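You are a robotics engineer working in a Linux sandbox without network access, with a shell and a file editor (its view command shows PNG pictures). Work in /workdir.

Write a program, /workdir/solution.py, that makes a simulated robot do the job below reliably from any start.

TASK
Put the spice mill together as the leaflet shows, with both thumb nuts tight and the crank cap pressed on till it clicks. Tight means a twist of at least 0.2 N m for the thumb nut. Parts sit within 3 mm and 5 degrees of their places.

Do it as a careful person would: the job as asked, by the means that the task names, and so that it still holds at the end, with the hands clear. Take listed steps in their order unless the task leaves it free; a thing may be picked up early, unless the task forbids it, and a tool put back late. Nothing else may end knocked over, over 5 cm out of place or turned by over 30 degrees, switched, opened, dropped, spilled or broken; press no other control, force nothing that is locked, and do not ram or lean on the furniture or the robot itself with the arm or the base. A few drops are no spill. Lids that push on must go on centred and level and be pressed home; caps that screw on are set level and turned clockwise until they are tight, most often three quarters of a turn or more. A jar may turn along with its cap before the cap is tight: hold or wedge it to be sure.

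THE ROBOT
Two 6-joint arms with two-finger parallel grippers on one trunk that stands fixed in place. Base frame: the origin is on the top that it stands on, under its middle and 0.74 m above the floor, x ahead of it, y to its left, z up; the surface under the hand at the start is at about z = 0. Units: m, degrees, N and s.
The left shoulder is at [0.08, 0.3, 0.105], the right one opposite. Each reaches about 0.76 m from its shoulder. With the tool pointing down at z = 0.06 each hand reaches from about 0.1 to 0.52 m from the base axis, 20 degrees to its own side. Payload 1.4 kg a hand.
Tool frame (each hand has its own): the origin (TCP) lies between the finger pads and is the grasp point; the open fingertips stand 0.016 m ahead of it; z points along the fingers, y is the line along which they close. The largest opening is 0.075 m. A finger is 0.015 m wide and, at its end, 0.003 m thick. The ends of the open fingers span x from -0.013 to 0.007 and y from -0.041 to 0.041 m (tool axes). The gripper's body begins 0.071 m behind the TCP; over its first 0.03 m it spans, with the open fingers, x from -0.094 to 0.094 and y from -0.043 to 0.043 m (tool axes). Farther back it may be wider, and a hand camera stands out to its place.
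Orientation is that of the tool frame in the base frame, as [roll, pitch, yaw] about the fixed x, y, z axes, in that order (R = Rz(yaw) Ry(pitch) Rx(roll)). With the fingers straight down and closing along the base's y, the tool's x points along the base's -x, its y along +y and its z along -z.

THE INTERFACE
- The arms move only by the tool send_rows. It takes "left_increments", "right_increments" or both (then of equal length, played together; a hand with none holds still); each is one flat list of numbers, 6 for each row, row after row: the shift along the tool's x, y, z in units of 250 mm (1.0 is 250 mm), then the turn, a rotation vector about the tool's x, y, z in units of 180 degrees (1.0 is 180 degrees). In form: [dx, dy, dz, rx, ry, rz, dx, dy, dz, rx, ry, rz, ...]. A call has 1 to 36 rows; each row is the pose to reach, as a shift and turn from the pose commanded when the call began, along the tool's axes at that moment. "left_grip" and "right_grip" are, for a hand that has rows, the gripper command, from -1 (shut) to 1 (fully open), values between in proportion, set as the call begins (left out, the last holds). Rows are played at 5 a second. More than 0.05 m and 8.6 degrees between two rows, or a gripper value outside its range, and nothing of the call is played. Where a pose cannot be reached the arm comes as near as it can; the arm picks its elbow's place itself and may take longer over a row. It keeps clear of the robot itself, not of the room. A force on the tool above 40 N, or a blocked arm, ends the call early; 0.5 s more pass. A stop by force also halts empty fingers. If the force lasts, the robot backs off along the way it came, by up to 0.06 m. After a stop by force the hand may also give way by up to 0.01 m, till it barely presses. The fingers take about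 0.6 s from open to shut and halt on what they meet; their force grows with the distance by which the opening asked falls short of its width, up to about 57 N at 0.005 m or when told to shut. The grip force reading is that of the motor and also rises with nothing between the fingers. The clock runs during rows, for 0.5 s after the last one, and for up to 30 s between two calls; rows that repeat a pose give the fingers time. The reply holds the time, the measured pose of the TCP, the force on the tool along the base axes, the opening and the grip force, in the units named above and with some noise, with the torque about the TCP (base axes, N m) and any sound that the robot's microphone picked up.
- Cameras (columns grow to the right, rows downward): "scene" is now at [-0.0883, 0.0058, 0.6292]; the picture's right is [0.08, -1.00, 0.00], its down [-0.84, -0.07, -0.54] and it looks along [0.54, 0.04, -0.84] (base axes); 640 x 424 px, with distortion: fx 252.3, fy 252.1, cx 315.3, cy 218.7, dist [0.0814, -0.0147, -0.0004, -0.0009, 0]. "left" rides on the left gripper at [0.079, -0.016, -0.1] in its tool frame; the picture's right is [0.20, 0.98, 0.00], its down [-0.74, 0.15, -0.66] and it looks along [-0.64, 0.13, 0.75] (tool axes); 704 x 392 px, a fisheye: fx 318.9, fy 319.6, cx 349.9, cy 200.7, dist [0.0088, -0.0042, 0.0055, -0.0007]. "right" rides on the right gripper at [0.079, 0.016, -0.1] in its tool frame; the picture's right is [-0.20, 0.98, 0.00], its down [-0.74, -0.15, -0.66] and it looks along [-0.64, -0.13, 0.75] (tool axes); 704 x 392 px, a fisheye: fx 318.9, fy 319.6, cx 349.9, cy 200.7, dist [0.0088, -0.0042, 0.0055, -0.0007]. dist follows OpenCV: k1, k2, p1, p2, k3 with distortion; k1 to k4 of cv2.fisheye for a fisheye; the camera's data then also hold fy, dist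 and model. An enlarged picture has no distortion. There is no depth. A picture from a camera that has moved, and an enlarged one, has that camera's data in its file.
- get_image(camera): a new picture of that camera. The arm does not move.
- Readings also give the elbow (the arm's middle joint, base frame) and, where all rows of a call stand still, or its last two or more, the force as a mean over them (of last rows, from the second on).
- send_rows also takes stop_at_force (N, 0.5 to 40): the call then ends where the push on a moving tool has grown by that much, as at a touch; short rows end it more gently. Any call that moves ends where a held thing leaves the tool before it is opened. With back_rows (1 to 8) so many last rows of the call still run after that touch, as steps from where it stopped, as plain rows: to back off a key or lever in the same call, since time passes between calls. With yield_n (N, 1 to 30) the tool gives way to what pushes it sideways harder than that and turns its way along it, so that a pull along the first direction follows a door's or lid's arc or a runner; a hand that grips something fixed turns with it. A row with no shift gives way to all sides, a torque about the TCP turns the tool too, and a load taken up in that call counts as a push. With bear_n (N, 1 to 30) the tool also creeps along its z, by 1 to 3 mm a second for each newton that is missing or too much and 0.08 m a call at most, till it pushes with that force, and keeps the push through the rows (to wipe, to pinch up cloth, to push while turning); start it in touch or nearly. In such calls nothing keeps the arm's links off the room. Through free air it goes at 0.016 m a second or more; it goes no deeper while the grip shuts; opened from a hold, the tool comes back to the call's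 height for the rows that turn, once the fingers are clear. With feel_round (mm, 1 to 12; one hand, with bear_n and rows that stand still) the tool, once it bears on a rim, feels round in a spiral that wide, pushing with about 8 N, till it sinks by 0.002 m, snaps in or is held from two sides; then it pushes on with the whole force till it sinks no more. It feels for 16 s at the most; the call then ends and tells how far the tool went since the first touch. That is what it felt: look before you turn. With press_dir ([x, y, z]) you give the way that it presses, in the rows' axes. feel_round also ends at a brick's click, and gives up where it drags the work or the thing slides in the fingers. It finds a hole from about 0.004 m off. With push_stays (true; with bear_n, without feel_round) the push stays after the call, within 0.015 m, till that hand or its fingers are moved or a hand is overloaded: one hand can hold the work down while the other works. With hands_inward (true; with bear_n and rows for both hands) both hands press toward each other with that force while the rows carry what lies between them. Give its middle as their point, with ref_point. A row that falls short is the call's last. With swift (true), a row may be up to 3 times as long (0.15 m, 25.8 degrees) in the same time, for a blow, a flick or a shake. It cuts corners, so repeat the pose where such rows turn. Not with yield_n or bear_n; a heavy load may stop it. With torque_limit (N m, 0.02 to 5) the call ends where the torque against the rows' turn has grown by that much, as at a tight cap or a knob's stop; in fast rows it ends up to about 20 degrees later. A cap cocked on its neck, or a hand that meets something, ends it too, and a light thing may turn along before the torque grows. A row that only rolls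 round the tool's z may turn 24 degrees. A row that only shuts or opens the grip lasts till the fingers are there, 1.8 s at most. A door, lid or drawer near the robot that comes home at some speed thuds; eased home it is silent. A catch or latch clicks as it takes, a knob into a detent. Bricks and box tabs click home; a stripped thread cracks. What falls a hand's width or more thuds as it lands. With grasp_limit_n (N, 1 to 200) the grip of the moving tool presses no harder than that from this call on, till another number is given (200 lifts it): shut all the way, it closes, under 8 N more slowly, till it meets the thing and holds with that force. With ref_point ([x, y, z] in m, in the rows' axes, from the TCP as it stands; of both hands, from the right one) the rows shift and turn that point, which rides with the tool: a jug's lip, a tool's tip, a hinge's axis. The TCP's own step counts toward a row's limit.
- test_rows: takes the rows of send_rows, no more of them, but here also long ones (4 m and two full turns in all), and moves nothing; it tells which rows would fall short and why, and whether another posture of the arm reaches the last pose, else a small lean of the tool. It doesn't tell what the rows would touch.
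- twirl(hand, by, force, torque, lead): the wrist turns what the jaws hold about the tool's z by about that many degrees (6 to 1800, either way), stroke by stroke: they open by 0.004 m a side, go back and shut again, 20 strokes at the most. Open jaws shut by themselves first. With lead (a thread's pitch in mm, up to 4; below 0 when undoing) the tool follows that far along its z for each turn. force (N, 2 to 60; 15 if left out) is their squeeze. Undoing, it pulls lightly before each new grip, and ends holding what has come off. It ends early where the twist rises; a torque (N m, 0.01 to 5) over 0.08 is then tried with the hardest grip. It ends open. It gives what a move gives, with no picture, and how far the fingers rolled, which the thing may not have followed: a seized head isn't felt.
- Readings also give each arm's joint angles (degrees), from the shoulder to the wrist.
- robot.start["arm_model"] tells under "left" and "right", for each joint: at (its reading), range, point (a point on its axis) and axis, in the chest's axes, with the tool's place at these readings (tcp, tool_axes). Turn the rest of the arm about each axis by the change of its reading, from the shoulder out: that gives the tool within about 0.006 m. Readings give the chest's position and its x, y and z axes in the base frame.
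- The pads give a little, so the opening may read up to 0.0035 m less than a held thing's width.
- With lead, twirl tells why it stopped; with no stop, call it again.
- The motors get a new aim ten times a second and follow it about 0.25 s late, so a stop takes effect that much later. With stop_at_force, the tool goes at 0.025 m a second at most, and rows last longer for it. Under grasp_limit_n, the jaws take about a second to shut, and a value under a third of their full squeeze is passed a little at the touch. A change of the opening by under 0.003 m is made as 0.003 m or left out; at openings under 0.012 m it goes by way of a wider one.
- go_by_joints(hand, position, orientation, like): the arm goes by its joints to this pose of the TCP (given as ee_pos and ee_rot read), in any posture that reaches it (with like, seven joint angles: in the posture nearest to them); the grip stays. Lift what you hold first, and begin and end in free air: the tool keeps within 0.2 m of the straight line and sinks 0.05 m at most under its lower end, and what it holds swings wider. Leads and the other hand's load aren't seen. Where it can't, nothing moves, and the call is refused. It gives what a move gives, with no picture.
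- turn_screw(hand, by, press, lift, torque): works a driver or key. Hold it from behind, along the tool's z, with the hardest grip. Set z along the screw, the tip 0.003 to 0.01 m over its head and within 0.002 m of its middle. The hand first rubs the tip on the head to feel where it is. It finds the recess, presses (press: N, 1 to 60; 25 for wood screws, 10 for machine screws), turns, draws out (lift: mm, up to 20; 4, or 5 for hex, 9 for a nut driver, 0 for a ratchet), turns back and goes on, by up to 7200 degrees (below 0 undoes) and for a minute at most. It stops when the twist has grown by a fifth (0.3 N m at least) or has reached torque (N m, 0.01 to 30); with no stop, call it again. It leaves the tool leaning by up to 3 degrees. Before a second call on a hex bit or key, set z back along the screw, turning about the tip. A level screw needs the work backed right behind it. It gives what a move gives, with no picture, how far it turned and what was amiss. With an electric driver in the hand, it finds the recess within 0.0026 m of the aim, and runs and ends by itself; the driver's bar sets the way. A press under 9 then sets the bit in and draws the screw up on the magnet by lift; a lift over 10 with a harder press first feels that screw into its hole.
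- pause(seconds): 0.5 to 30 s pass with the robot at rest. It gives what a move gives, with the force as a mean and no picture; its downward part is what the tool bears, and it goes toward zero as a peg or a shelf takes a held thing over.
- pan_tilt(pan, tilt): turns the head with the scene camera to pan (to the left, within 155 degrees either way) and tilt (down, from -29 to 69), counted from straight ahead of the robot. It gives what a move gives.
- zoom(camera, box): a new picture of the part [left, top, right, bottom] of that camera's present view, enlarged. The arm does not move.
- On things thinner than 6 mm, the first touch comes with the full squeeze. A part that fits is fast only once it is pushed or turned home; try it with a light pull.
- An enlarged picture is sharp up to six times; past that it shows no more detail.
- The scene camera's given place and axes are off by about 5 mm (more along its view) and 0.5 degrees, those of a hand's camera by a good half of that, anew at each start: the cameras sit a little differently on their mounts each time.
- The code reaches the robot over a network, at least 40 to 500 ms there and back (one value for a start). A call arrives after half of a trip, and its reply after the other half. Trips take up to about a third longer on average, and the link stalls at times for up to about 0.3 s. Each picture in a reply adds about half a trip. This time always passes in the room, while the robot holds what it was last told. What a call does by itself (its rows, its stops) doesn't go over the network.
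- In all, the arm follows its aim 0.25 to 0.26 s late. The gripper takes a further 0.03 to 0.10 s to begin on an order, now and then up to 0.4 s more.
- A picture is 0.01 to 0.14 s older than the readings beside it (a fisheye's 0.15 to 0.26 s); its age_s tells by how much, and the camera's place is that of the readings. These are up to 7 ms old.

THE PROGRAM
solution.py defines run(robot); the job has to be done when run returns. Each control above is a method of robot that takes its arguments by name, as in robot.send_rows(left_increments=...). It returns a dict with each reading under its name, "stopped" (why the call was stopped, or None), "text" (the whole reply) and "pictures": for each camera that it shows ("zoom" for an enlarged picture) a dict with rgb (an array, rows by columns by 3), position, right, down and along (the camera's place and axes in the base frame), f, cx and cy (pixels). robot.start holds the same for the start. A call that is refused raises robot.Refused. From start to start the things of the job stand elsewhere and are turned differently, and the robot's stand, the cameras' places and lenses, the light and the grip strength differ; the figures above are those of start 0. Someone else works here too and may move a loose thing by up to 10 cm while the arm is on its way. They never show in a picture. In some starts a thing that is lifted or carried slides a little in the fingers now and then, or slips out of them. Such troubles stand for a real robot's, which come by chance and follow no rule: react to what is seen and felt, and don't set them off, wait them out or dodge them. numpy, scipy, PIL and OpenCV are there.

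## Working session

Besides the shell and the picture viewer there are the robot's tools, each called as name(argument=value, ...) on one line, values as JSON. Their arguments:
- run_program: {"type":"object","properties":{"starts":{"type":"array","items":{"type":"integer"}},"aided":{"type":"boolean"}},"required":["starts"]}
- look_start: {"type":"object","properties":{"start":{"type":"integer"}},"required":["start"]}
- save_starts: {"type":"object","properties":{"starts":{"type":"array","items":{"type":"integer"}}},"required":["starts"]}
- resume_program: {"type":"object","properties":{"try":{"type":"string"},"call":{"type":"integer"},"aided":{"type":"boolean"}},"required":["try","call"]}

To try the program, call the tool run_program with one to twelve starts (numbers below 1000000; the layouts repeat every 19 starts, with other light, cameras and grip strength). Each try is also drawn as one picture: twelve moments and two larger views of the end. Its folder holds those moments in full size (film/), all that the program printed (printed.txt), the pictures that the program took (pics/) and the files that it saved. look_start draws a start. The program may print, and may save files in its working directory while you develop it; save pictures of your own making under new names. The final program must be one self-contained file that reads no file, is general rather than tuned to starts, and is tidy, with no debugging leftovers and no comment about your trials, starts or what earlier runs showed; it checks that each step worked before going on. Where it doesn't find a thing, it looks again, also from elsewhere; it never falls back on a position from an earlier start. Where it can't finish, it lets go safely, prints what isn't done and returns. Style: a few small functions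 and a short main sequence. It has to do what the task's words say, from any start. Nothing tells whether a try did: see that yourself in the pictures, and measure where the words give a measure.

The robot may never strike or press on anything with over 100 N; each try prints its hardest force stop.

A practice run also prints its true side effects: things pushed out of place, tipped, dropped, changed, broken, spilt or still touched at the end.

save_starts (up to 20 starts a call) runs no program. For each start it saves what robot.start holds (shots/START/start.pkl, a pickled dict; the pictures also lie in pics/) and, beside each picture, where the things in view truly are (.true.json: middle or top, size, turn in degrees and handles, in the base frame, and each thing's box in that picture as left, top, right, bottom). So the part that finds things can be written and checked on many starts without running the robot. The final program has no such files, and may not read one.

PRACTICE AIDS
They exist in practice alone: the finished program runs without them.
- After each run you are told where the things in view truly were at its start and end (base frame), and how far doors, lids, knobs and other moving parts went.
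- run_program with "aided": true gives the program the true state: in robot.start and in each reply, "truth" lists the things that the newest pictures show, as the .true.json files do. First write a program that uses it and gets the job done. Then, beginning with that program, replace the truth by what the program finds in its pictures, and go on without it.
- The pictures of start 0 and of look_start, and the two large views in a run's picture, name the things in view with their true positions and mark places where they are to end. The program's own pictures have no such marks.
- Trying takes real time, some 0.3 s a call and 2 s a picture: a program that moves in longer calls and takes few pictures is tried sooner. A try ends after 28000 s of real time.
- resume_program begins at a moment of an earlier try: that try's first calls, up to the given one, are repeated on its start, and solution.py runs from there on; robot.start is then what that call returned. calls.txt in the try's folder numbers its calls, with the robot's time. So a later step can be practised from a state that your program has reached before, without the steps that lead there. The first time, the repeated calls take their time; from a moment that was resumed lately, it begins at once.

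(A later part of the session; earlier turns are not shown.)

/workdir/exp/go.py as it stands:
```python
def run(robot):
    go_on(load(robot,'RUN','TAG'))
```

```bash
cd /workdir && ls && wc -l src/* && cat mk.sh res.sh && cat exp/common.py && cat exp/drop.py
```

```text
__pycache__
bund.py
bundle.py
calib_an.py
dev.py
dims.json
dims2.json
ed.py
exp
fing.py
kin0.py
kin1.py
mk.sh
models0.py
mont.py
old
pics
plot.py
pm.py
res.sh
runs
shots
solution.py
src
start0
tmp
tools.py
   21 src/a_head.py
   42 src/b_geo.py
   51 src/c_kin.py
  110 src/d_shape.py
  170 src/e_parts.py
  133 src/f_view.py
   75 src/fa_survey.py
  194 src/g_arm.py
  140 src/h_plan.py
  211 src/i_bench.py
  323 src/j_handle.py
  297 src/k_steps.py
 1767 total
#!/bin/bash
cd /workdir
export LC_ALL=C
cat src/[a-z]*_*.py exp/common.py "$@" > /workdir/solution.py
#!/bin/bash
cd /workdir; sed "s/RUN/$1/; s/TAG/$2/" exp/go.py > tmp/go.py; ./mk.sh tmp/go.py; grep "CHECKPOINT $2 " runs/$1*/log.txt


import pickle,time
DEBUG=1
TRIES=7
np.set_printoptions(precision=2,suppress=True,linewidth=200)
SN=[0]
say=print
LOG=open('log.txt','w')
def print(*a,**k): say(*a,**k,file=LOG,flush=True)
def snap(v,items,tag):
    im=v.rgb[...,::-1].copy()
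    for shape,T,others in items:
        p,uv,n=v.edges(shape,T,others,most=1500)
        if len(uv):
            o,t=v.match(uv,n,1.5)
            for u,tt in zip(uv,t): cv2.circle(im,tuple(int(x) for x in u*16),14,(0,255,0) if tt>.3 else (0,0,255),-1,cv2.LINE_AA,4)
    SN[0]+=1; cv2.imwrite(f'd{SN[0]:03d}_{tag}.jpg',im); return f'#{SN[0]}'
NAME={'mill drawer':0,'ring burr':1,'burr spindle':2,'brass hopper':3,'thumb nut':4,'mill crank':6,'crank cap':7}
def tpose(t):
    n=t['name']; c=t['centre']; T=pose((c[0],c[1],max(t['foot_top_z'][0],0)),z=t['yaw'])
    if n=='mill drawer': return T@pose(z=90)@pose((-0.034,0,0))
    if n in('ring burr',): return T@pose(z=90)
    if n=='burr spindle': return T@pose(z=90)
    if n=='mill crank': return T@pose((-0.0355,0,0))
    if n=='leaflet': return T@pose(z=90)@pose((-0.096,0,0))
    return T
def show_truth(b,*names):
    r=b.robot.get_image(camera='scene')
    for t in r.get('truth',[]):
        if t['name'] in names: print('TRUTH',t['name'],apply(inv(b.mill.T),t['centre'])*1000,t['yaw'],t.get('tilt'),t['foot_top_z'])
def report(b):
    for t in (b.mill,b.block,b.leaflet,*b.parts):
        if t.T is None: print('  ',t.name,'MISSING'); continue
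        near=[x for x in b.robot.truth.values() if t.name.split()[-1] in x['name'] and t.name!='mill' and (t.name!='crank' or 'cap' not in x['name'])]
        x=min(near,key=lambda x:norm(tpose(x)[:2,3]-t.T[:2,3])) if near else None
        print('  ',t.name,t.T[:3,3]*1000,round(heading(t.T)),apart(tpose(x),t.T,(0,0,0)) if x else '')
class Tap:
    def __init__(s,robot,n=0): s.r=robot; s.n=n; s.start=robot.start; s.Refused=robot.Refused; s.truth={}; s.t=0
    def __getattr__(s,k):
        f=getattr(s.r,k)
        def g(**kw):
            s.n+=1; r=f(**kw); s.last=r; s.t=r.get('time',s.t)
            for x in r.get('truth',[]): s.truth[x['name']+(str(np.round(x['centre'],2)) if x['name']=='thumb nut' else '')]=x
            t=r['text']
            if r.get('stopped'): print('   STOP',s.n,r['stopped'])
            for l in t.split('\n'):
                if not l.startswith(('time','left_','right_','chest','head pan','taken','stops so far','left joints allow','right joints allow')) and l!=r.get('stopped') and 'f, cx and cy' not in l: print('   NOTE',s.n,k,l[:300],{x:r[x] for x in r if not x.startswith(('time','left_','right_','chest','head','text','stopped','pictures','truth','left joints','right joints'))})
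            return r
        return g
def save(b,tag):
    st=dict(n=b.robot.n,things=[{k:v for k,v in vars(t).items() if k in('T','fitted','lost_at')} for t in (b.mill,b.block,b.leaflet,*b.parts)],
      arms=[{k:(b.parts.index(v) if k=='part' and v else v.data if k=='lens' else {} if k=='reply' else v) for k,v in vars(a).items() if k!='robot'} for a in b.arms],
      rest={k:v for k,v in vars(b).items() if isinstance(v,(np.ndarray,int,float,bool))})
    pickle.dump(st,open(f'ck_{tag}.pkl','wb')); print('CHECKPOINT',tag,b.robot.n,'t',b.robot.t)
def load(robot,run,tag):
    import glob
    st=pickle.load(open(glob.glob(f'/workdir/runs/{run}*/ck_{tag}.pkl')[0],'rb'))
    global Arm
    keep=Arm; Arm=lambda *a:None
    b=Bench(Tap(robot,st['n'])); Arm=keep; vars(b).update({k:v for k,v in st['rest'].items() if k!='last_seen'})
    for t,d in zip((b.mill,b.block,b.leaflet,*b.parts),st['things']): vars(t).update(d)
    b.arms=[]
    for d in st['arms']:
        a=Arm.__new__(Arm); a.sounds=''; a.width=0; a.asked=75; a.mishaps=[]; vars(a).update(d); a.robot=b.robot; a.lens=View(d['lens'],a.mount); a.part=None if d['part'] is None else b.parts[d['part']]; b.arms.append(a)
    return b

LAG=open('lag.txt','w')
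def laglog(a,before,aims):
    import sys
    say(sys._getframe(2).f_code.co_name,a.side,a.part.name.replace(' ','_') if a.part else '-',*np.r_[before,a.motors,a.aim-a.offset,a.force].round(2),file=LAG,flush=True)

def bias(b,arm,part,tag,T0=None):
    T0=part.T if T0 is None else T0
    v=arm.look(apply(part.T,part.shape.middle),part.shape.radius+4*MM)
    T,s=v.locate(part.shape,part.T,(6,6,6,1,1,1),others=b.blinds(part,v))
    m0,m=apply(T0,part.shape.middle),apply(T,part.shape.middle); ray=unit(m0-v.eye)
    print(f'  BIAS {tag} {part.name} {s:.2f} along {(m-m0)@ray/MM:.2f} of {norm(m0-v.eye)/MM:.0f}',(m-m0)/MM,'in tool',apply(inv(arm.T),m)/MM)

def nut_truth(b,arm,nut):
    arm.look(apply(nut.T,nut.shape.middle),0.03)
    ts=[t for t in b.robot.last.get('truth',[]) if t['name']=='thumb nut' and norm(np.array(t['centre'])-nut.T[:3,3])<0.04]
    return ts and (ts[0]['centre'][2],ts[0]['yaw'],ts[0].get('tilt'))

DROPS={}
RNG=None
real_fetch=fetch
real_update=Bench.update
def true_of(b,part):
    r=b.robot.get_image(camera='scene'); key={'drawer':'mill drawer','ring burr':'ring burr','spindle':'burr spindle','hopper':'brass hopper','crank':'mill crank'}.get(part.name,part.name)
    return [(np.array(t['centre'])*1000,t['yaw'],t.get('tilt'),t['foot_top_z']) for t in r.get('truth',[]) if t['name']==key and not (key=='thumb nut' and t['centre'][2]>.06)]
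def update(b):
    lost=[p for p in b.parts if p.lost_at is not None]
    if lost:
        b.rest(*b.arms)
        for p in lost: print('TRUE',p.name,*true_of(b,p))
    real_update(b)
    for p in lost: print('FOUND',p.name,None if p.T is None else (apply(p.T,p.shape.middle)*1000,-p.T[2,:3]), 'call',b.robot.n)
Bench.update=update
def fetch(bench,part,aside=False):
    global RNG
    RNG=RNG or np.random.default_rng(int(abs(bench.mill.T[:2,3]).sum()*1e7))
    arm,T=real_fetch(bench,part,aside)
    if aside or DROPS.get(part,0)>=NDROP.get(part.name,0): return arm,T
    DROPS[part]=DROPS.get(part,0)+1
    room,places=bench.room(arm),free_places(bench,part); opts=[]
    for _ in range(400):
        a=RNG.uniform(0,360); R=pose(z=RNG.uniform(0,360))@pose(z=a)@pose(y=RNG.uniform(25,75))@pose(z=-a)
        P=moved(pose(places[RNG.integers(len(places))])@part.shape.grounded(R),z=RNG.uniform(25,90))@inv(arm.hold)
        if ease(arm,room,[P],75)>5: opts.append(P); break
    if not opts: return arm,T
    bench.go(arm,opts[0]); arm.grip(75)
    print('DROP',part.name,'call',bench.robot.n,'lean',round(lean(arm.T@arm.hold)),apply(arm.T@arm.hold,part.shape.middle)*1000)
    save(bench,f'drop{bench.parts.index(part)}_{DROPS[part]}')
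    part.T,arm.part=arm.T@arm.hold,None; bench.lose(part); bench.update()
    return fetch(bench,part)
NDROP={'drawer':1,'ring burr':1,'spindle':1,'hopper':1,'thumb nut':1,'crank':1,'crank cap':1}
```

```bash
cd /workdir && cat src/a_head.py src/b_geo.py src/c_kin.py src/d_shape.py
```

```text
import dataclasses
import functools
import itertools
import math

import cv2
import numpy as np
from scipy.ndimage import grey_erosion, grey_opening
from scipy.optimize import least_squares
from scipy.spatial import ConvexHull
from scipy.spatial.transform import Rotation

MM = 0.001
ALL_ROUND = tuple(range(0, 360, 15))
inv, norm = np.linalg.inv, np.linalg.norm


class Trouble(Exception):
    """A step that did not work out."""


# ---------------------------------------------------------------- poses

def pose(p=(0, 0, 0), x=0.0, y=0.0, z=0.0):
    """A 4x4 pose from a position (m) and turns about the fixed x, y, z axes (degrees)."""
    (cx, cy, cz), (sx, sy, sz) = np.cos(np.radians([x, y, z])), np.sin(np.radians([x, y, z]))
    return np.array([[cz * cy, cz * sy * sx - sz * cx, cz * sy * cx + sz * sx, p[0]],
                     [sz * cy, sz * sy * sx + cz * cx, sz * sy * cx - cz * sx, p[1]],
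                     [-sy, cy * sx, cy * cx, p[2]], [0, 0, 0, 1]])


def twist(v):
    """A pose from a shift and a rotation vector."""
    T = pose(v[:3])
    T[:3, :3] = cv2.Rodrigues(np.array(v[3:], float))[0]
    return T


def untwist(T):
    return np.r_[T[:3, 3], Rotation.from_matrix(T[:3, :3]).as_rotvec()]


def apply(T, points):
    return np.asarray(points) @ T[:3, :3].T + T[:3, 3]


def heading(T):
    return np.degrees(np.arctan2(T[1, 0], T[0, 0]))


def lean(T):
    return np.degrees(np.arccos(np.clip(T[2, 2], -1, 1)))


def level(T, point=(0, 0, 0)):
    """A level frame at a point that rides on a pose, with the same heading."""
    return pose(apply(T, point), z=heading(T))


def unit(v):
    return v / np.maximum(norm(v, axis=-1, keepdims=True), 1e-12)


# ---------------------------------------------------------------- arm kinematics (side: 1 left, -1 right)

WRIST_TO_TOOL = pose((-0.044, 0, -0.1663), y=180)
LOW, HIGH = np.array([-148, -88, 22, -88, 2, -118]), np.array([173, 118, 175, 88, 178, 118])


def arm_frames(side, q):
    """The frames of the upper arm, the forearm and the wrist."""
    upper = pose((0.06, 0.3 * side, 0.105), z=-side * q[0]) @ pose((0.02, 0, 0), y=q[1])
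    fore = upper @ pose((0, 0, 0.264), y=q[2] - 90)
    return upper, fore, fore @ pose((0.245, 0, 0.06), y=q[3] - 90)


def forward(side, q):
    return arm_frames(side, q)[2] @ pose((0, 0, -0.074), x=side * (q[4] - 90)) @ pose(z=side * q[5]) @ WRIST_TO_TOOL


def limbs(side, q):
    """Points inside the arm, which is about 45 mm thick round each of them."""
    upper, fore, wrist = arm_frames(side, q)
    return np.vstack([apply(upper, np.linspace((0, 0, 0.15), (0, 0, 0.264), 3)), apply(wrist, ((0, 0, -0.06), (0.05, 0, -0.06))),
                      apply(fore, np.linspace((0.03, 0, 0.05), (0.245, 0, 0.06), 6))])


def inverse(side, T):
    wrist = T @ inv(WRIST_TO_TOOL)
    x, y, z = wrist[:3, 3] - (0.06, 0.3 * side, 0.105)
    swing = np.arctan2(y, x)
    R = pose(z=-np.degrees(swing)) @ wrist
    pitch, tip, roll = np.arctan2(R[0, 2], R[2, 2]), np.arcsin(-R[1, 2]), np.arctan2(R[1, 0], R[1, 1])
    r, z = np.hypot(x, y) - 0.02 + 0.074 * np.sin(pitch), z + 0.074 * np.cos(pitch)
    d, upper, fore = np.hypot(r, z), 0.264, np.hypot(0.245, 0.06)
    shoulder = np.arctan2(r, z) - np.arccos(np.clip((upper ** 2 + d ** 2 - fore ** 2) / (2 * upper * d), -1, 1))
    elbow = np.arccos(np.clip((d ** 2 - upper ** 2 - fore ** 2) / (2 * upper * fore), -1, 1)) + np.arctan2(0.06, 0.245)
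    return np.degrees([-side * swing, shoulder, elbow, np.pi + pitch - shoulder - elbow, np.pi / 2 + side * tip, side * roll])


def apart(A, B, point):
    """From pose A to pose B: the shift of a point that rides on them (mm) and the turn (degrees), in base axes."""
    return np.r_[(apply(B, point) - apply(A, point)) / MM, np.degrees(untwist(B @ inv(A))[3:])]


def jacobian(side, q, point):
    return np.array([apart(forward(side, q), forward(side, q + 0.01 * d), point) for d in np.eye(6)]).T / 0.01


def hand_down(p, yaw=0.0, tilt=0.0):
    """A tool pose with the fingers pointing down, tilted towards the heading yaw."""
    return pose(p, z=yaw) @ pose(y=180 - tilt)


# ---------------------------------------------------------------- shapes (sizes in mm)

def box(xs, ys, zs):
    return np.array([(x, y, z) for x in xs for y in ys for z in zs]) * MM


def bevelled(xs, ys, zs, bevel):
    return np.vstack([box(*(np.array([xs, ys, zs]) + np.outer(1 - axis, (bevel, -bevel)))) for axis in np.eye(3)])


def lathe(*profile, at=(0, 0), sides=36):
    """Corners of a body of revolution (or a prism with few sides) from (radius, height) pairs."""
    a = np.arange(sides) * 2 * np.pi / sides
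    return np.vstack([np.c_[at[0] + r * np.cos(a), at[1] + r * np.sin(a), z + 0 * a] for r, z in profile]) * MM


def rod(radius, low, high, at=(0, 0)):
    return lathe((radius, low), (radius, high), at=at)


def hexagon(flats, low, high):
    return lathe((flats / 3 ** 0.5, low), (flats / 3 ** 0.5, high), sides=6)


def span(planes, points, rays, grow):
    """Where along the rays they enter and leave a convex body, grown by a margin."""
    slope = rays @ planes[:, :3].T
    t = (grow - planes[:, 3] - points @ planes[:, :3].T) / np.where(abs(slope) < 1e-12, 1e-12, slope)
    return np.where(slope < 0, t, -np.inf).max(1), np.where(slope < 0, np.inf, t).min(1)


def skin(corners, pitch):
    """Points all over a convex body, about a pitch (mm) apart."""
    points = []
    for a, b, c in corners[ConvexHull(corners).simplices]:
        n = int(max(norm(b - a), norm(c - a), norm(c - b)) / MM / pitch) + 1
        points += [a + (b - a) * i / n + (c - a) * j / n for i in range(n + 1) for j in range(n + 1 - i)]
    points = np.array(points)[np.argsort(-norm(points - corners.mean(0), axis=1))]
    return points[np.unique((points / MM / pitch).round(), axis=0, return_index=True)[1]]


class Shape:
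    """Convex bodies with convex holes, and sample points along all their edges."""

    def __init__(self, bodies, holes=(), pitch=1.5, creases=True, rough=0.0):
        self.pieces, self.corners, self.rough = bodies, np.vstack(bodies), rough
        self.middle = (self.corners.min(0) + self.corners.max(0)) / 2
        self.radius = norm(self.corners - self.middle, axis=1).max()
        self.bodies, self.holes, edges = [], [], []
        for k, corners in enumerate([*bodies, *holes]):
            hull, solid = ConvexHull(corners), k < len(bodies)
            (self.bodies if solid else self.holes).append(np.unique(hull.equations.round(7), axis=0))
            for face, slot in zip(*np.nonzero(hull.neighbors > np.arange(hull.nsimplex)[:, None])):
                n1, n2 = hull.equations[[face, hull.neighbors[face, slot]], :3]
                a, b = corners[np.delete(hull.simplices[face], slot)]
                sharp, count = creases and n1 @ n2 < 0.6, max(1, round(norm(b - a) / MM / pitch))
                if sharp or (solid and n1 @ n2 < 0.99999):
                    edges += [np.r_[a + (b - a) * (i + 0.5) / count, unit(b - a), n1, n2, sharp] for i in range(count)]
        self.edges = np.array(edges)

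    def cloud(self):
        return np.vstack([skin(corners, 9) for corners in self.pieces])

    def heights(self, T):
        return apply(T, self.corners)[:, 2]

    def grounded(self, R):
        """The pose in which the shape, so turned, stands on the table with its middle over the origin."""
        return pose((*-apply(R, self.middle)[:2], -self.heights(R).min())) @ R

    def hides(self, points, eye, margin=-0.1):
        """Which of the points (in the shape's frame) the shape, grown by a margin (mm), hides from the eye."""
        rays, start, hidden = eye - points, np.zeros(len(points)), np.zeros(len(points), bool)
        for planes in self.holes:
            enter, leave = span(planes, points, rays, 0.2 * MM)
            start = np.where((enter < 0) & (leave > start), leave, start)
        for planes in self.bodies:
            enter, leave = span(planes, points, rays, margin * MM)
            hidden |= np.maximum(enter, start) < np.minimum(leave, 1)
        return hidden

    def outline(self, T, eye, others=()):
        """Points and directions (in the shape's frame) of the edges that the eye sees."""
        e, own_eye = self.edges, apply(inv(T), eye)
        rays = own_eye - e[:, :3]
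        e = e[(e[:, 12] > 0) | ((rays * e[:, 6:9]).sum(1) * (rays * e[:, 9:12]).sum(1) < 0)]
        e = e[~self.hides(e[:, :3], own_eye)]
        for shape, S in others:
            e = e[~shape.hides(apply(inv(S) @ T, e[:, :3]), apply(inv(S), eye), 0.5)]
        return e[:, :3], e[:, 3:6]


@functools.cache
def fingers(opening):
    """Both fingers in the tool frame, from cuts given as z, back, front, thickness and the pad's set-back."""
    cuts = [(15.5, -5.6, 6.5, 2.8, 0), (-11.1, -28.9, 6.7, 7.4, 0.7), (-30, -44.9, 7.6, 14.2, 2.5), (-58, -75, 12, 25, 2.5)]
    rings = [np.array([(back, set_back, z), (front, 0, z), (front, thick, z)]) + (0, opening / 2, 0)
             for z, back, front, thick, set_back in cuts]
    return Shape([np.vstack(pair) * (MM, side * MM, MM) for side in (1, -1) for pair in zip(rings, rings[1:])], creases=False)


@functools.cache
def palm(side, opening):
    """The gripper's body, the slider that one finger carries, and the roots of the fingers."""
    half = opening / 2
    return Shape([box((-95, 4), (-50, 50), (-100, -71)), box((0, 23), side * np.array([half - 40, half + 20]), (-90, -71)),
                  *[box((-75, 12), way * np.array([half + 2.5, half + 25]), (-78, -58)) for way in (1, -1)]], pitch=50)
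```

```bash
cd /workdir && cat src/e_parts.py
```

```text
# ---------------------------------------------------------------- the things on the table

STUDS = [(50.9, -50.9), (-50.9, 50.9)]
LABEL = apply(pose((-67.7 * MM, 0, 67.6 * MM), y=2.5), box((0, 0.01), (-35.2, 35.2), (-13.5, 0)))
MILL = Shape([box((-67.7, 67.7), (-67.7, 67.7), (9.7, 73.2)), box((-75.6, 75.6), (-75.6, 75.6), (0, 9.7)),
              box((-12.2, 12.2), (-97.5, 97.5), (0, 2)),
              *[lathe((2.9, 73.2), (2.9, 91.4), (2.1, 93), at=at, sides=16) for at in STUDS]],
             [hexagon(45.1, 60.4, 73.2), rod(5.3, 60.39, 60.4), box((-67.7, 20), (-29.5, 29.5), (9.7, 46.3)), LABEL], pitch=2.5)
DRAWER = Shape([bevelled((3, 93.3), (-28.6, 28.6), (0, 33.3), 1.4), bevelled((-3, 3), (-32.6, 32.6), (0, 39.3), 1.3),
                apply(pose((-3 * MM, 0, 20.3 * MM), y=-90), lathe((4.9, 0), (8.85, 8), (8.85, 16.1), (5.6, 18.1)))],
               [box((6.4, 89.9), (-25.2, 25.2), (2.8, 33.3))], pitch=2)
RING = Shape([hexagon(44.05, 0, 25.3)], [rod(17.7, 25.29, 25.3)])
SPINDLE = Shape([rod(5, 0, 8), lathe((12.4, 8), (7.2, 31.8)), rod(6, 31.8, 90), hexagon(8, 90, 100.8),
                 lathe((3.3, 100.8), (3.3, 109), (2.3, 110))], pitch=1)
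HOPPER = Shape([np.vstack([box((-83, 83), (-11.9, 11.9), (0, 2.9)), box((-5, 5), (-35.4, 35.4), (0, 2.9))]),
                lathe((29.9, 2.9), (33.9, 48.1)), rod(10.55, 47.6, 63.1)],
               [rod(3.9, 0, 2.9, (72.1, 0)), rod(3.9, 0, 2.9, (-72.1, 0)), rod(6.2, 63.09, 63.1)], pitch=2)
NUT = Shape([lathe((8.2, 4), (12.75, 4.9), (12.75, 16.3), (12, 17.6)), rod(8.15, 0, 4)],
            [rod(3.25, 17.59, 17.6), rod(3.25, 0, 0.01)], pitch=1, rough=0.25)
RIBS, RIB_RINGS = 24, [(12.75, 11), (12.75, 14), (12.6, 16.3), (12.3, 17), (11.5, 17.6), (10.5, 17.6)]
CRANK = Shape([rod(9.97, 0, 10.95), box((0, 78.5), (-5.9, 5.9), (0.6, 4.3)),
               lathe((5.8, 4.3), (10.4, 13.7), (10.4, 27.6), (6, 32.7), at=(70, 0))],
              [apply(pose(z=30), hexagon(8.6, 10.94, 10.95))], pitch=1)
CAP = Shape([lathe((8.9, 0), (8.9, 12.8), (7.3, 16), (4, 17.8), (0.5, 18.5))], pitch=1)
BLOCK = Shape([box((-30, 30), (-30, 30), (0, 16))], pitch=2)
PANELS = [((-200, 200), (14, 285)), ((-200, 0), (14, 106)), ((-100, 100), (106, 285)), ((0, 200), (106, 196)), ((-200, 0), (196, 285))]
LEAFLET = Shape([apply(pose(y=32), box((0, 0.5), (-210, 210), (0, 313)))],
                [apply(pose(y=32), box((-0.01, 0), *panel)) for panel in PANELS], pitch=5)
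ROBOT = Shape([box((-50, 50), (-50, 50), (0, 65)), box((-35, 35), (-35, 35), (65, 125)), box((-50, 18), (-20, 20), (125, 300)),
               *[box(xs, (y - half, y + half), (0, z)) for y in (300, -300) for xs, half, z in (((15, 92), 105, 8), ((10, 118), 48, 150))]],
              pitch=50)
TIP = Shape(SPINDLE.pieces[3:], pitch=0.5)
TOWER = Shape([*MILL.pieces[:3], *[corners + (0, 0, 0.0732) for corners in HOPPER.pieces[1:]],
               *[corners + (0, 0, 0.052) for corners in SPINDLE.pieces[2::2]]], [LABEL])
TOP, WALL = box((-900, 900), (-900, 900), (-99, 0)), box((395, 500), (-900, 900), (0, 900))
MAST = box((-110, -10), (-25, 25), (300, 600))
SHOULDER, UPPER_ARM, LIMB = box((5, 124), (-54, 54), (0, 150)), box((-32, 32), (-32, 32), (0, 264)), box(*[(-50, 50)] * 3)
HAND, DRAWER_LANE = box((-95, 96), (-50, 50), (-260, 16)), box((-222, -75), (-64, 64), (0, 50))


PADS, FINGERTIPS = pose((-1.5 * MM, 0, 10.5 * MM)), box((-5.6, 6.5), (0,), (15.5,))


@dataclasses.dataclass(eq=False)
class Grip:
    """A way to hold an upright part (mm, degrees)."""
    width: float                  # between the fingers
    tips: float                   # how low on the part the fingertips reach
    shift: float = 0              # along the part's x
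    headings: tuple = ALL_ROUND   # of the hand on the part
    fits: bool = True             # good for fitting the part, not just for moving it

    def tool(self, heading, tilt):
        """The tool's pose in the part's frame."""
        height = self.tips + 5 * math.cos(math.radians(tilt)) + 7 * math.sin(math.radians(tilt))
        return hand_down((self.shift * MM, 0, height * MM), heading, tilt) @ inv(PADS)


@dataclasses.dataclass(eq=False)
class Fall:
    """A way in which a fallen part lies, and the turn that brings it nearer to upright (in its frame; mm, degrees)."""
    down: tuple                   # the way down, as it lies
    then: tuple                   # the way down after the turn
    at: tuple                     # where the fingers take it; they close along the axis of the turn
    width: float                  # between the fingers
    play: int = 16                # how much of the turn may be left to the part's weight

    @property
    def angle(self):
        return np.degrees(np.arccos(unit(np.array(self.down)) @ unit(np.array(self.then))))

    def turned(self, angle):
        """The part's attitude after so many degrees of the turn."""
        y, z, R = unit(np.cross(self.down, self.then)), -unit(np.array(self.down)), np.eye(4)
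        R[:3, :3] = np.cross(y, z), y, z
        return pose(y=-angle) @ R

    def tool(self, way, tilt):
        """The tool's pose in the part's frame, one way round or the other."""
        return pose(np.array(self.at) * MM) @ inv(self.turned(0)) @ hand_down((0, 0, 0), 90 + 90 * way, way * tilt) @ inv(PADS)


@dataclasses.dataclass(eq=False)
class Thing:
    """Something on the table, with its pose. The other fields tell how a part is handled (mm, degrees)."""
    name: str
    shape: Shape
    turns: int = 1                # in how many turned positions it is the same
    warm: bool = True             # of wood or brass
    seat: np.ndarray = None       # its place in the mill's frame
    entry: tuple = (0, 0, 0)      # from the seat to where it is clear of the mill
    grips: list = ()
    falls: list = ()
    swing: int = 0                # how far the hand must be free to turn at the seat
    T: np.ndarray = None
    lost_at: np.ndarray = None    # set from when it is missed till it has been seen from close by
    fitted: bool = False

    def alike(self, T):
        """The poses that come to the same as T."""
        return [T @ pose(z=turn) for turn in range(0, 360, 360 // self.turns)]


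def new_parts():
    def seat(x, y, z, turn=0):
        return pose(np.array([x, y, z]) * MM, z=turn)
    foot, head, x, y = (0, 0, -1), (0, 0, 1), (1, 0, 0), (0, 1, 0)
    return [
        Thing("drawer", DRAWER, 1, True, seat(-119, 0, 9.7), (-52, 0, 0),
              [Grip(65, 9, 0, (0, 180)), Grip(57, 9, 39, (0, 180)), Grip(27.5, 15, -7.3, (90, 270)),
               Grip(57, 9, 80, (0, 180), False), Grip(3.4, 20, 91.6, (90, 270), False)],
              [Fall(x, foot, (0, 0, 20), 65, 8), Fall((0.07, 0, 1), x, (0, 0, 19), 65, 0),
               *[Fall((0.045, side, 0), x, (0, -8 * side, 19.6), 39.3, 0) for side in (1, -1)]]),
        Thing("ring burr", RING, 6, False, seat(0, 0, 60.2), (0, 0, 13), [Grip(44, 15.5, 0, ALL_ROUND[::4])],
              [Fall(y, foot, (0, 0, 14), 50.5), Fall(head, y, (0, 0, 11), 50.5, 8)]),
        Thing("spindle", SPINDLE, 24, False, seat(0, 0, 52), (0, 0, 34), [Grip(12, 66)], [Fall((1, 0, 0.078), foot, (-3, 0, 72), 12)]),
        Thing("hopper", HOPPER, 2, True, seat(0, 0, 73.2, -45), (0, 0, 90), [Grip(21, 50)],
              [Fall((0.33 * side, 0.94, 0.03), foot, (0, 0, 58.5), 21) for side in (1, -1)]),
        *[Thing("thumb nut", NUT, 24, True, seat(*at, 76.6), (0, 0, 18), [Grip(26, 4.5)],
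                [Fall(x, foot, (0, 0, 11.5), 26), Fall(head, x, (0, 0, 7), 26, 8), Fall((0.73, 0, -0.68), foot, (0, 0, 11.5), 26)]) for at in STUDS],
        Thing("crank", CRANK, 1, False, seat(0, 0, 142.3, -90), (0, 0, 20), [Grip(18, 2, -3, (30, 150, 210, 330)), Grip(21, 13, 70, fits=False)],
              [Fall((0, side, 0), foot, (70, 0, 21), 21) for side in (1, -1)], 60),
        Thing("crank cap", CAP, 24, True, seat(0, 0, 153.4), (0, 0, 9), [Grip(18, 2)],
              [Fall(x, foot, (-1.8, 0, 10.5), 18), Fall(head, x, (-1.8, 0, 7), 18, 8)])]


def standoff(shape, T, tool, above):
    """A tool pose on a shape at T, drawn back till the fingertips are so many mm above the shape."""
    rise = shape.heights(T).max() + above * MM - apply(T @ tool, FINGERTIPS)[:, 2].min()
    return T @ tool @ pose((0, 0, rise / min(-0.3, (T @ tool)[2, 2])))


class Room:
    """Boxes round convex pieces that are given with their poses."""

    def __init__(self, pieces):
        self.frames = np.array([inv(T @ pose((c.min(0) + c.max(0)) / 2))[:3] for T, c in pieces], np.float32)
        self.halves = np.array([np.ptp(c, axis=0) / 2 for _, c in pieces], np.float32)

    def gaps(self, T, points):
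        """The least distance (mm) from each box to points given in the frame T; below 0 for points inside."""
        frames = self.frames @ T.astype(np.float32)
        beyond = abs(frames[..., :3] @ points.T.astype(np.float32) + frames[..., 3:]) - self.halves[..., None]
        outside = np.sqrt((np.maximum(beyond, 0) ** 2).sum(1).min(1))
        return (outside if outside.all() else np.where(outside > 0, outside, beyond.max(1).min(1))) / MM

    def gap(self, T, points):
        return float(self.gaps(T, points).min())

    def arm_gaps(self, side, q, cloud):
        """The least distance (mm) from each box to an arm and to the points that ride on its tool."""
        return np.minimum(self.gaps(forward(side, q), cloud), self.gaps(np.eye(4), limbs(side, q)) - 45)


def solid(thing):
    """The pieces of a thing for a Room; the leaning leaflet as steps."""
    steps = [box((z * 0.62 - 8, 200), (-215, 215), (0, z + 22)) for z in range(0, 265, 22)]
    return [(thing.T, corners) for corners in (steps if thing.shape is LEAFLET else thing.shape.pieces)]


@functools.cache
def hand_cloud(side, opening):
    """Points on the fingers (but for their very tips), the gripper and the camera, in the tool frame."""
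    reach, camera = max(opening / 2 + 25, 50), -16 * side
    blocks = [box((-75, 15), (-reach, reach), (-71, -58)), box((-95, 15), (-reach, reach), (-100, -71)),
              box((-85, 0), (-40, 40), (-200, -100)), box((15, 96), (camera - 20, camera + 20), (-130, -82))]
    tips = fingers(opening).cloud
    return np.vstack([tips[tips[:, 2] < 12 * MM] - (0, 0, 4 * MM), *[skin(corners, 15) for corners in blocks]])
```

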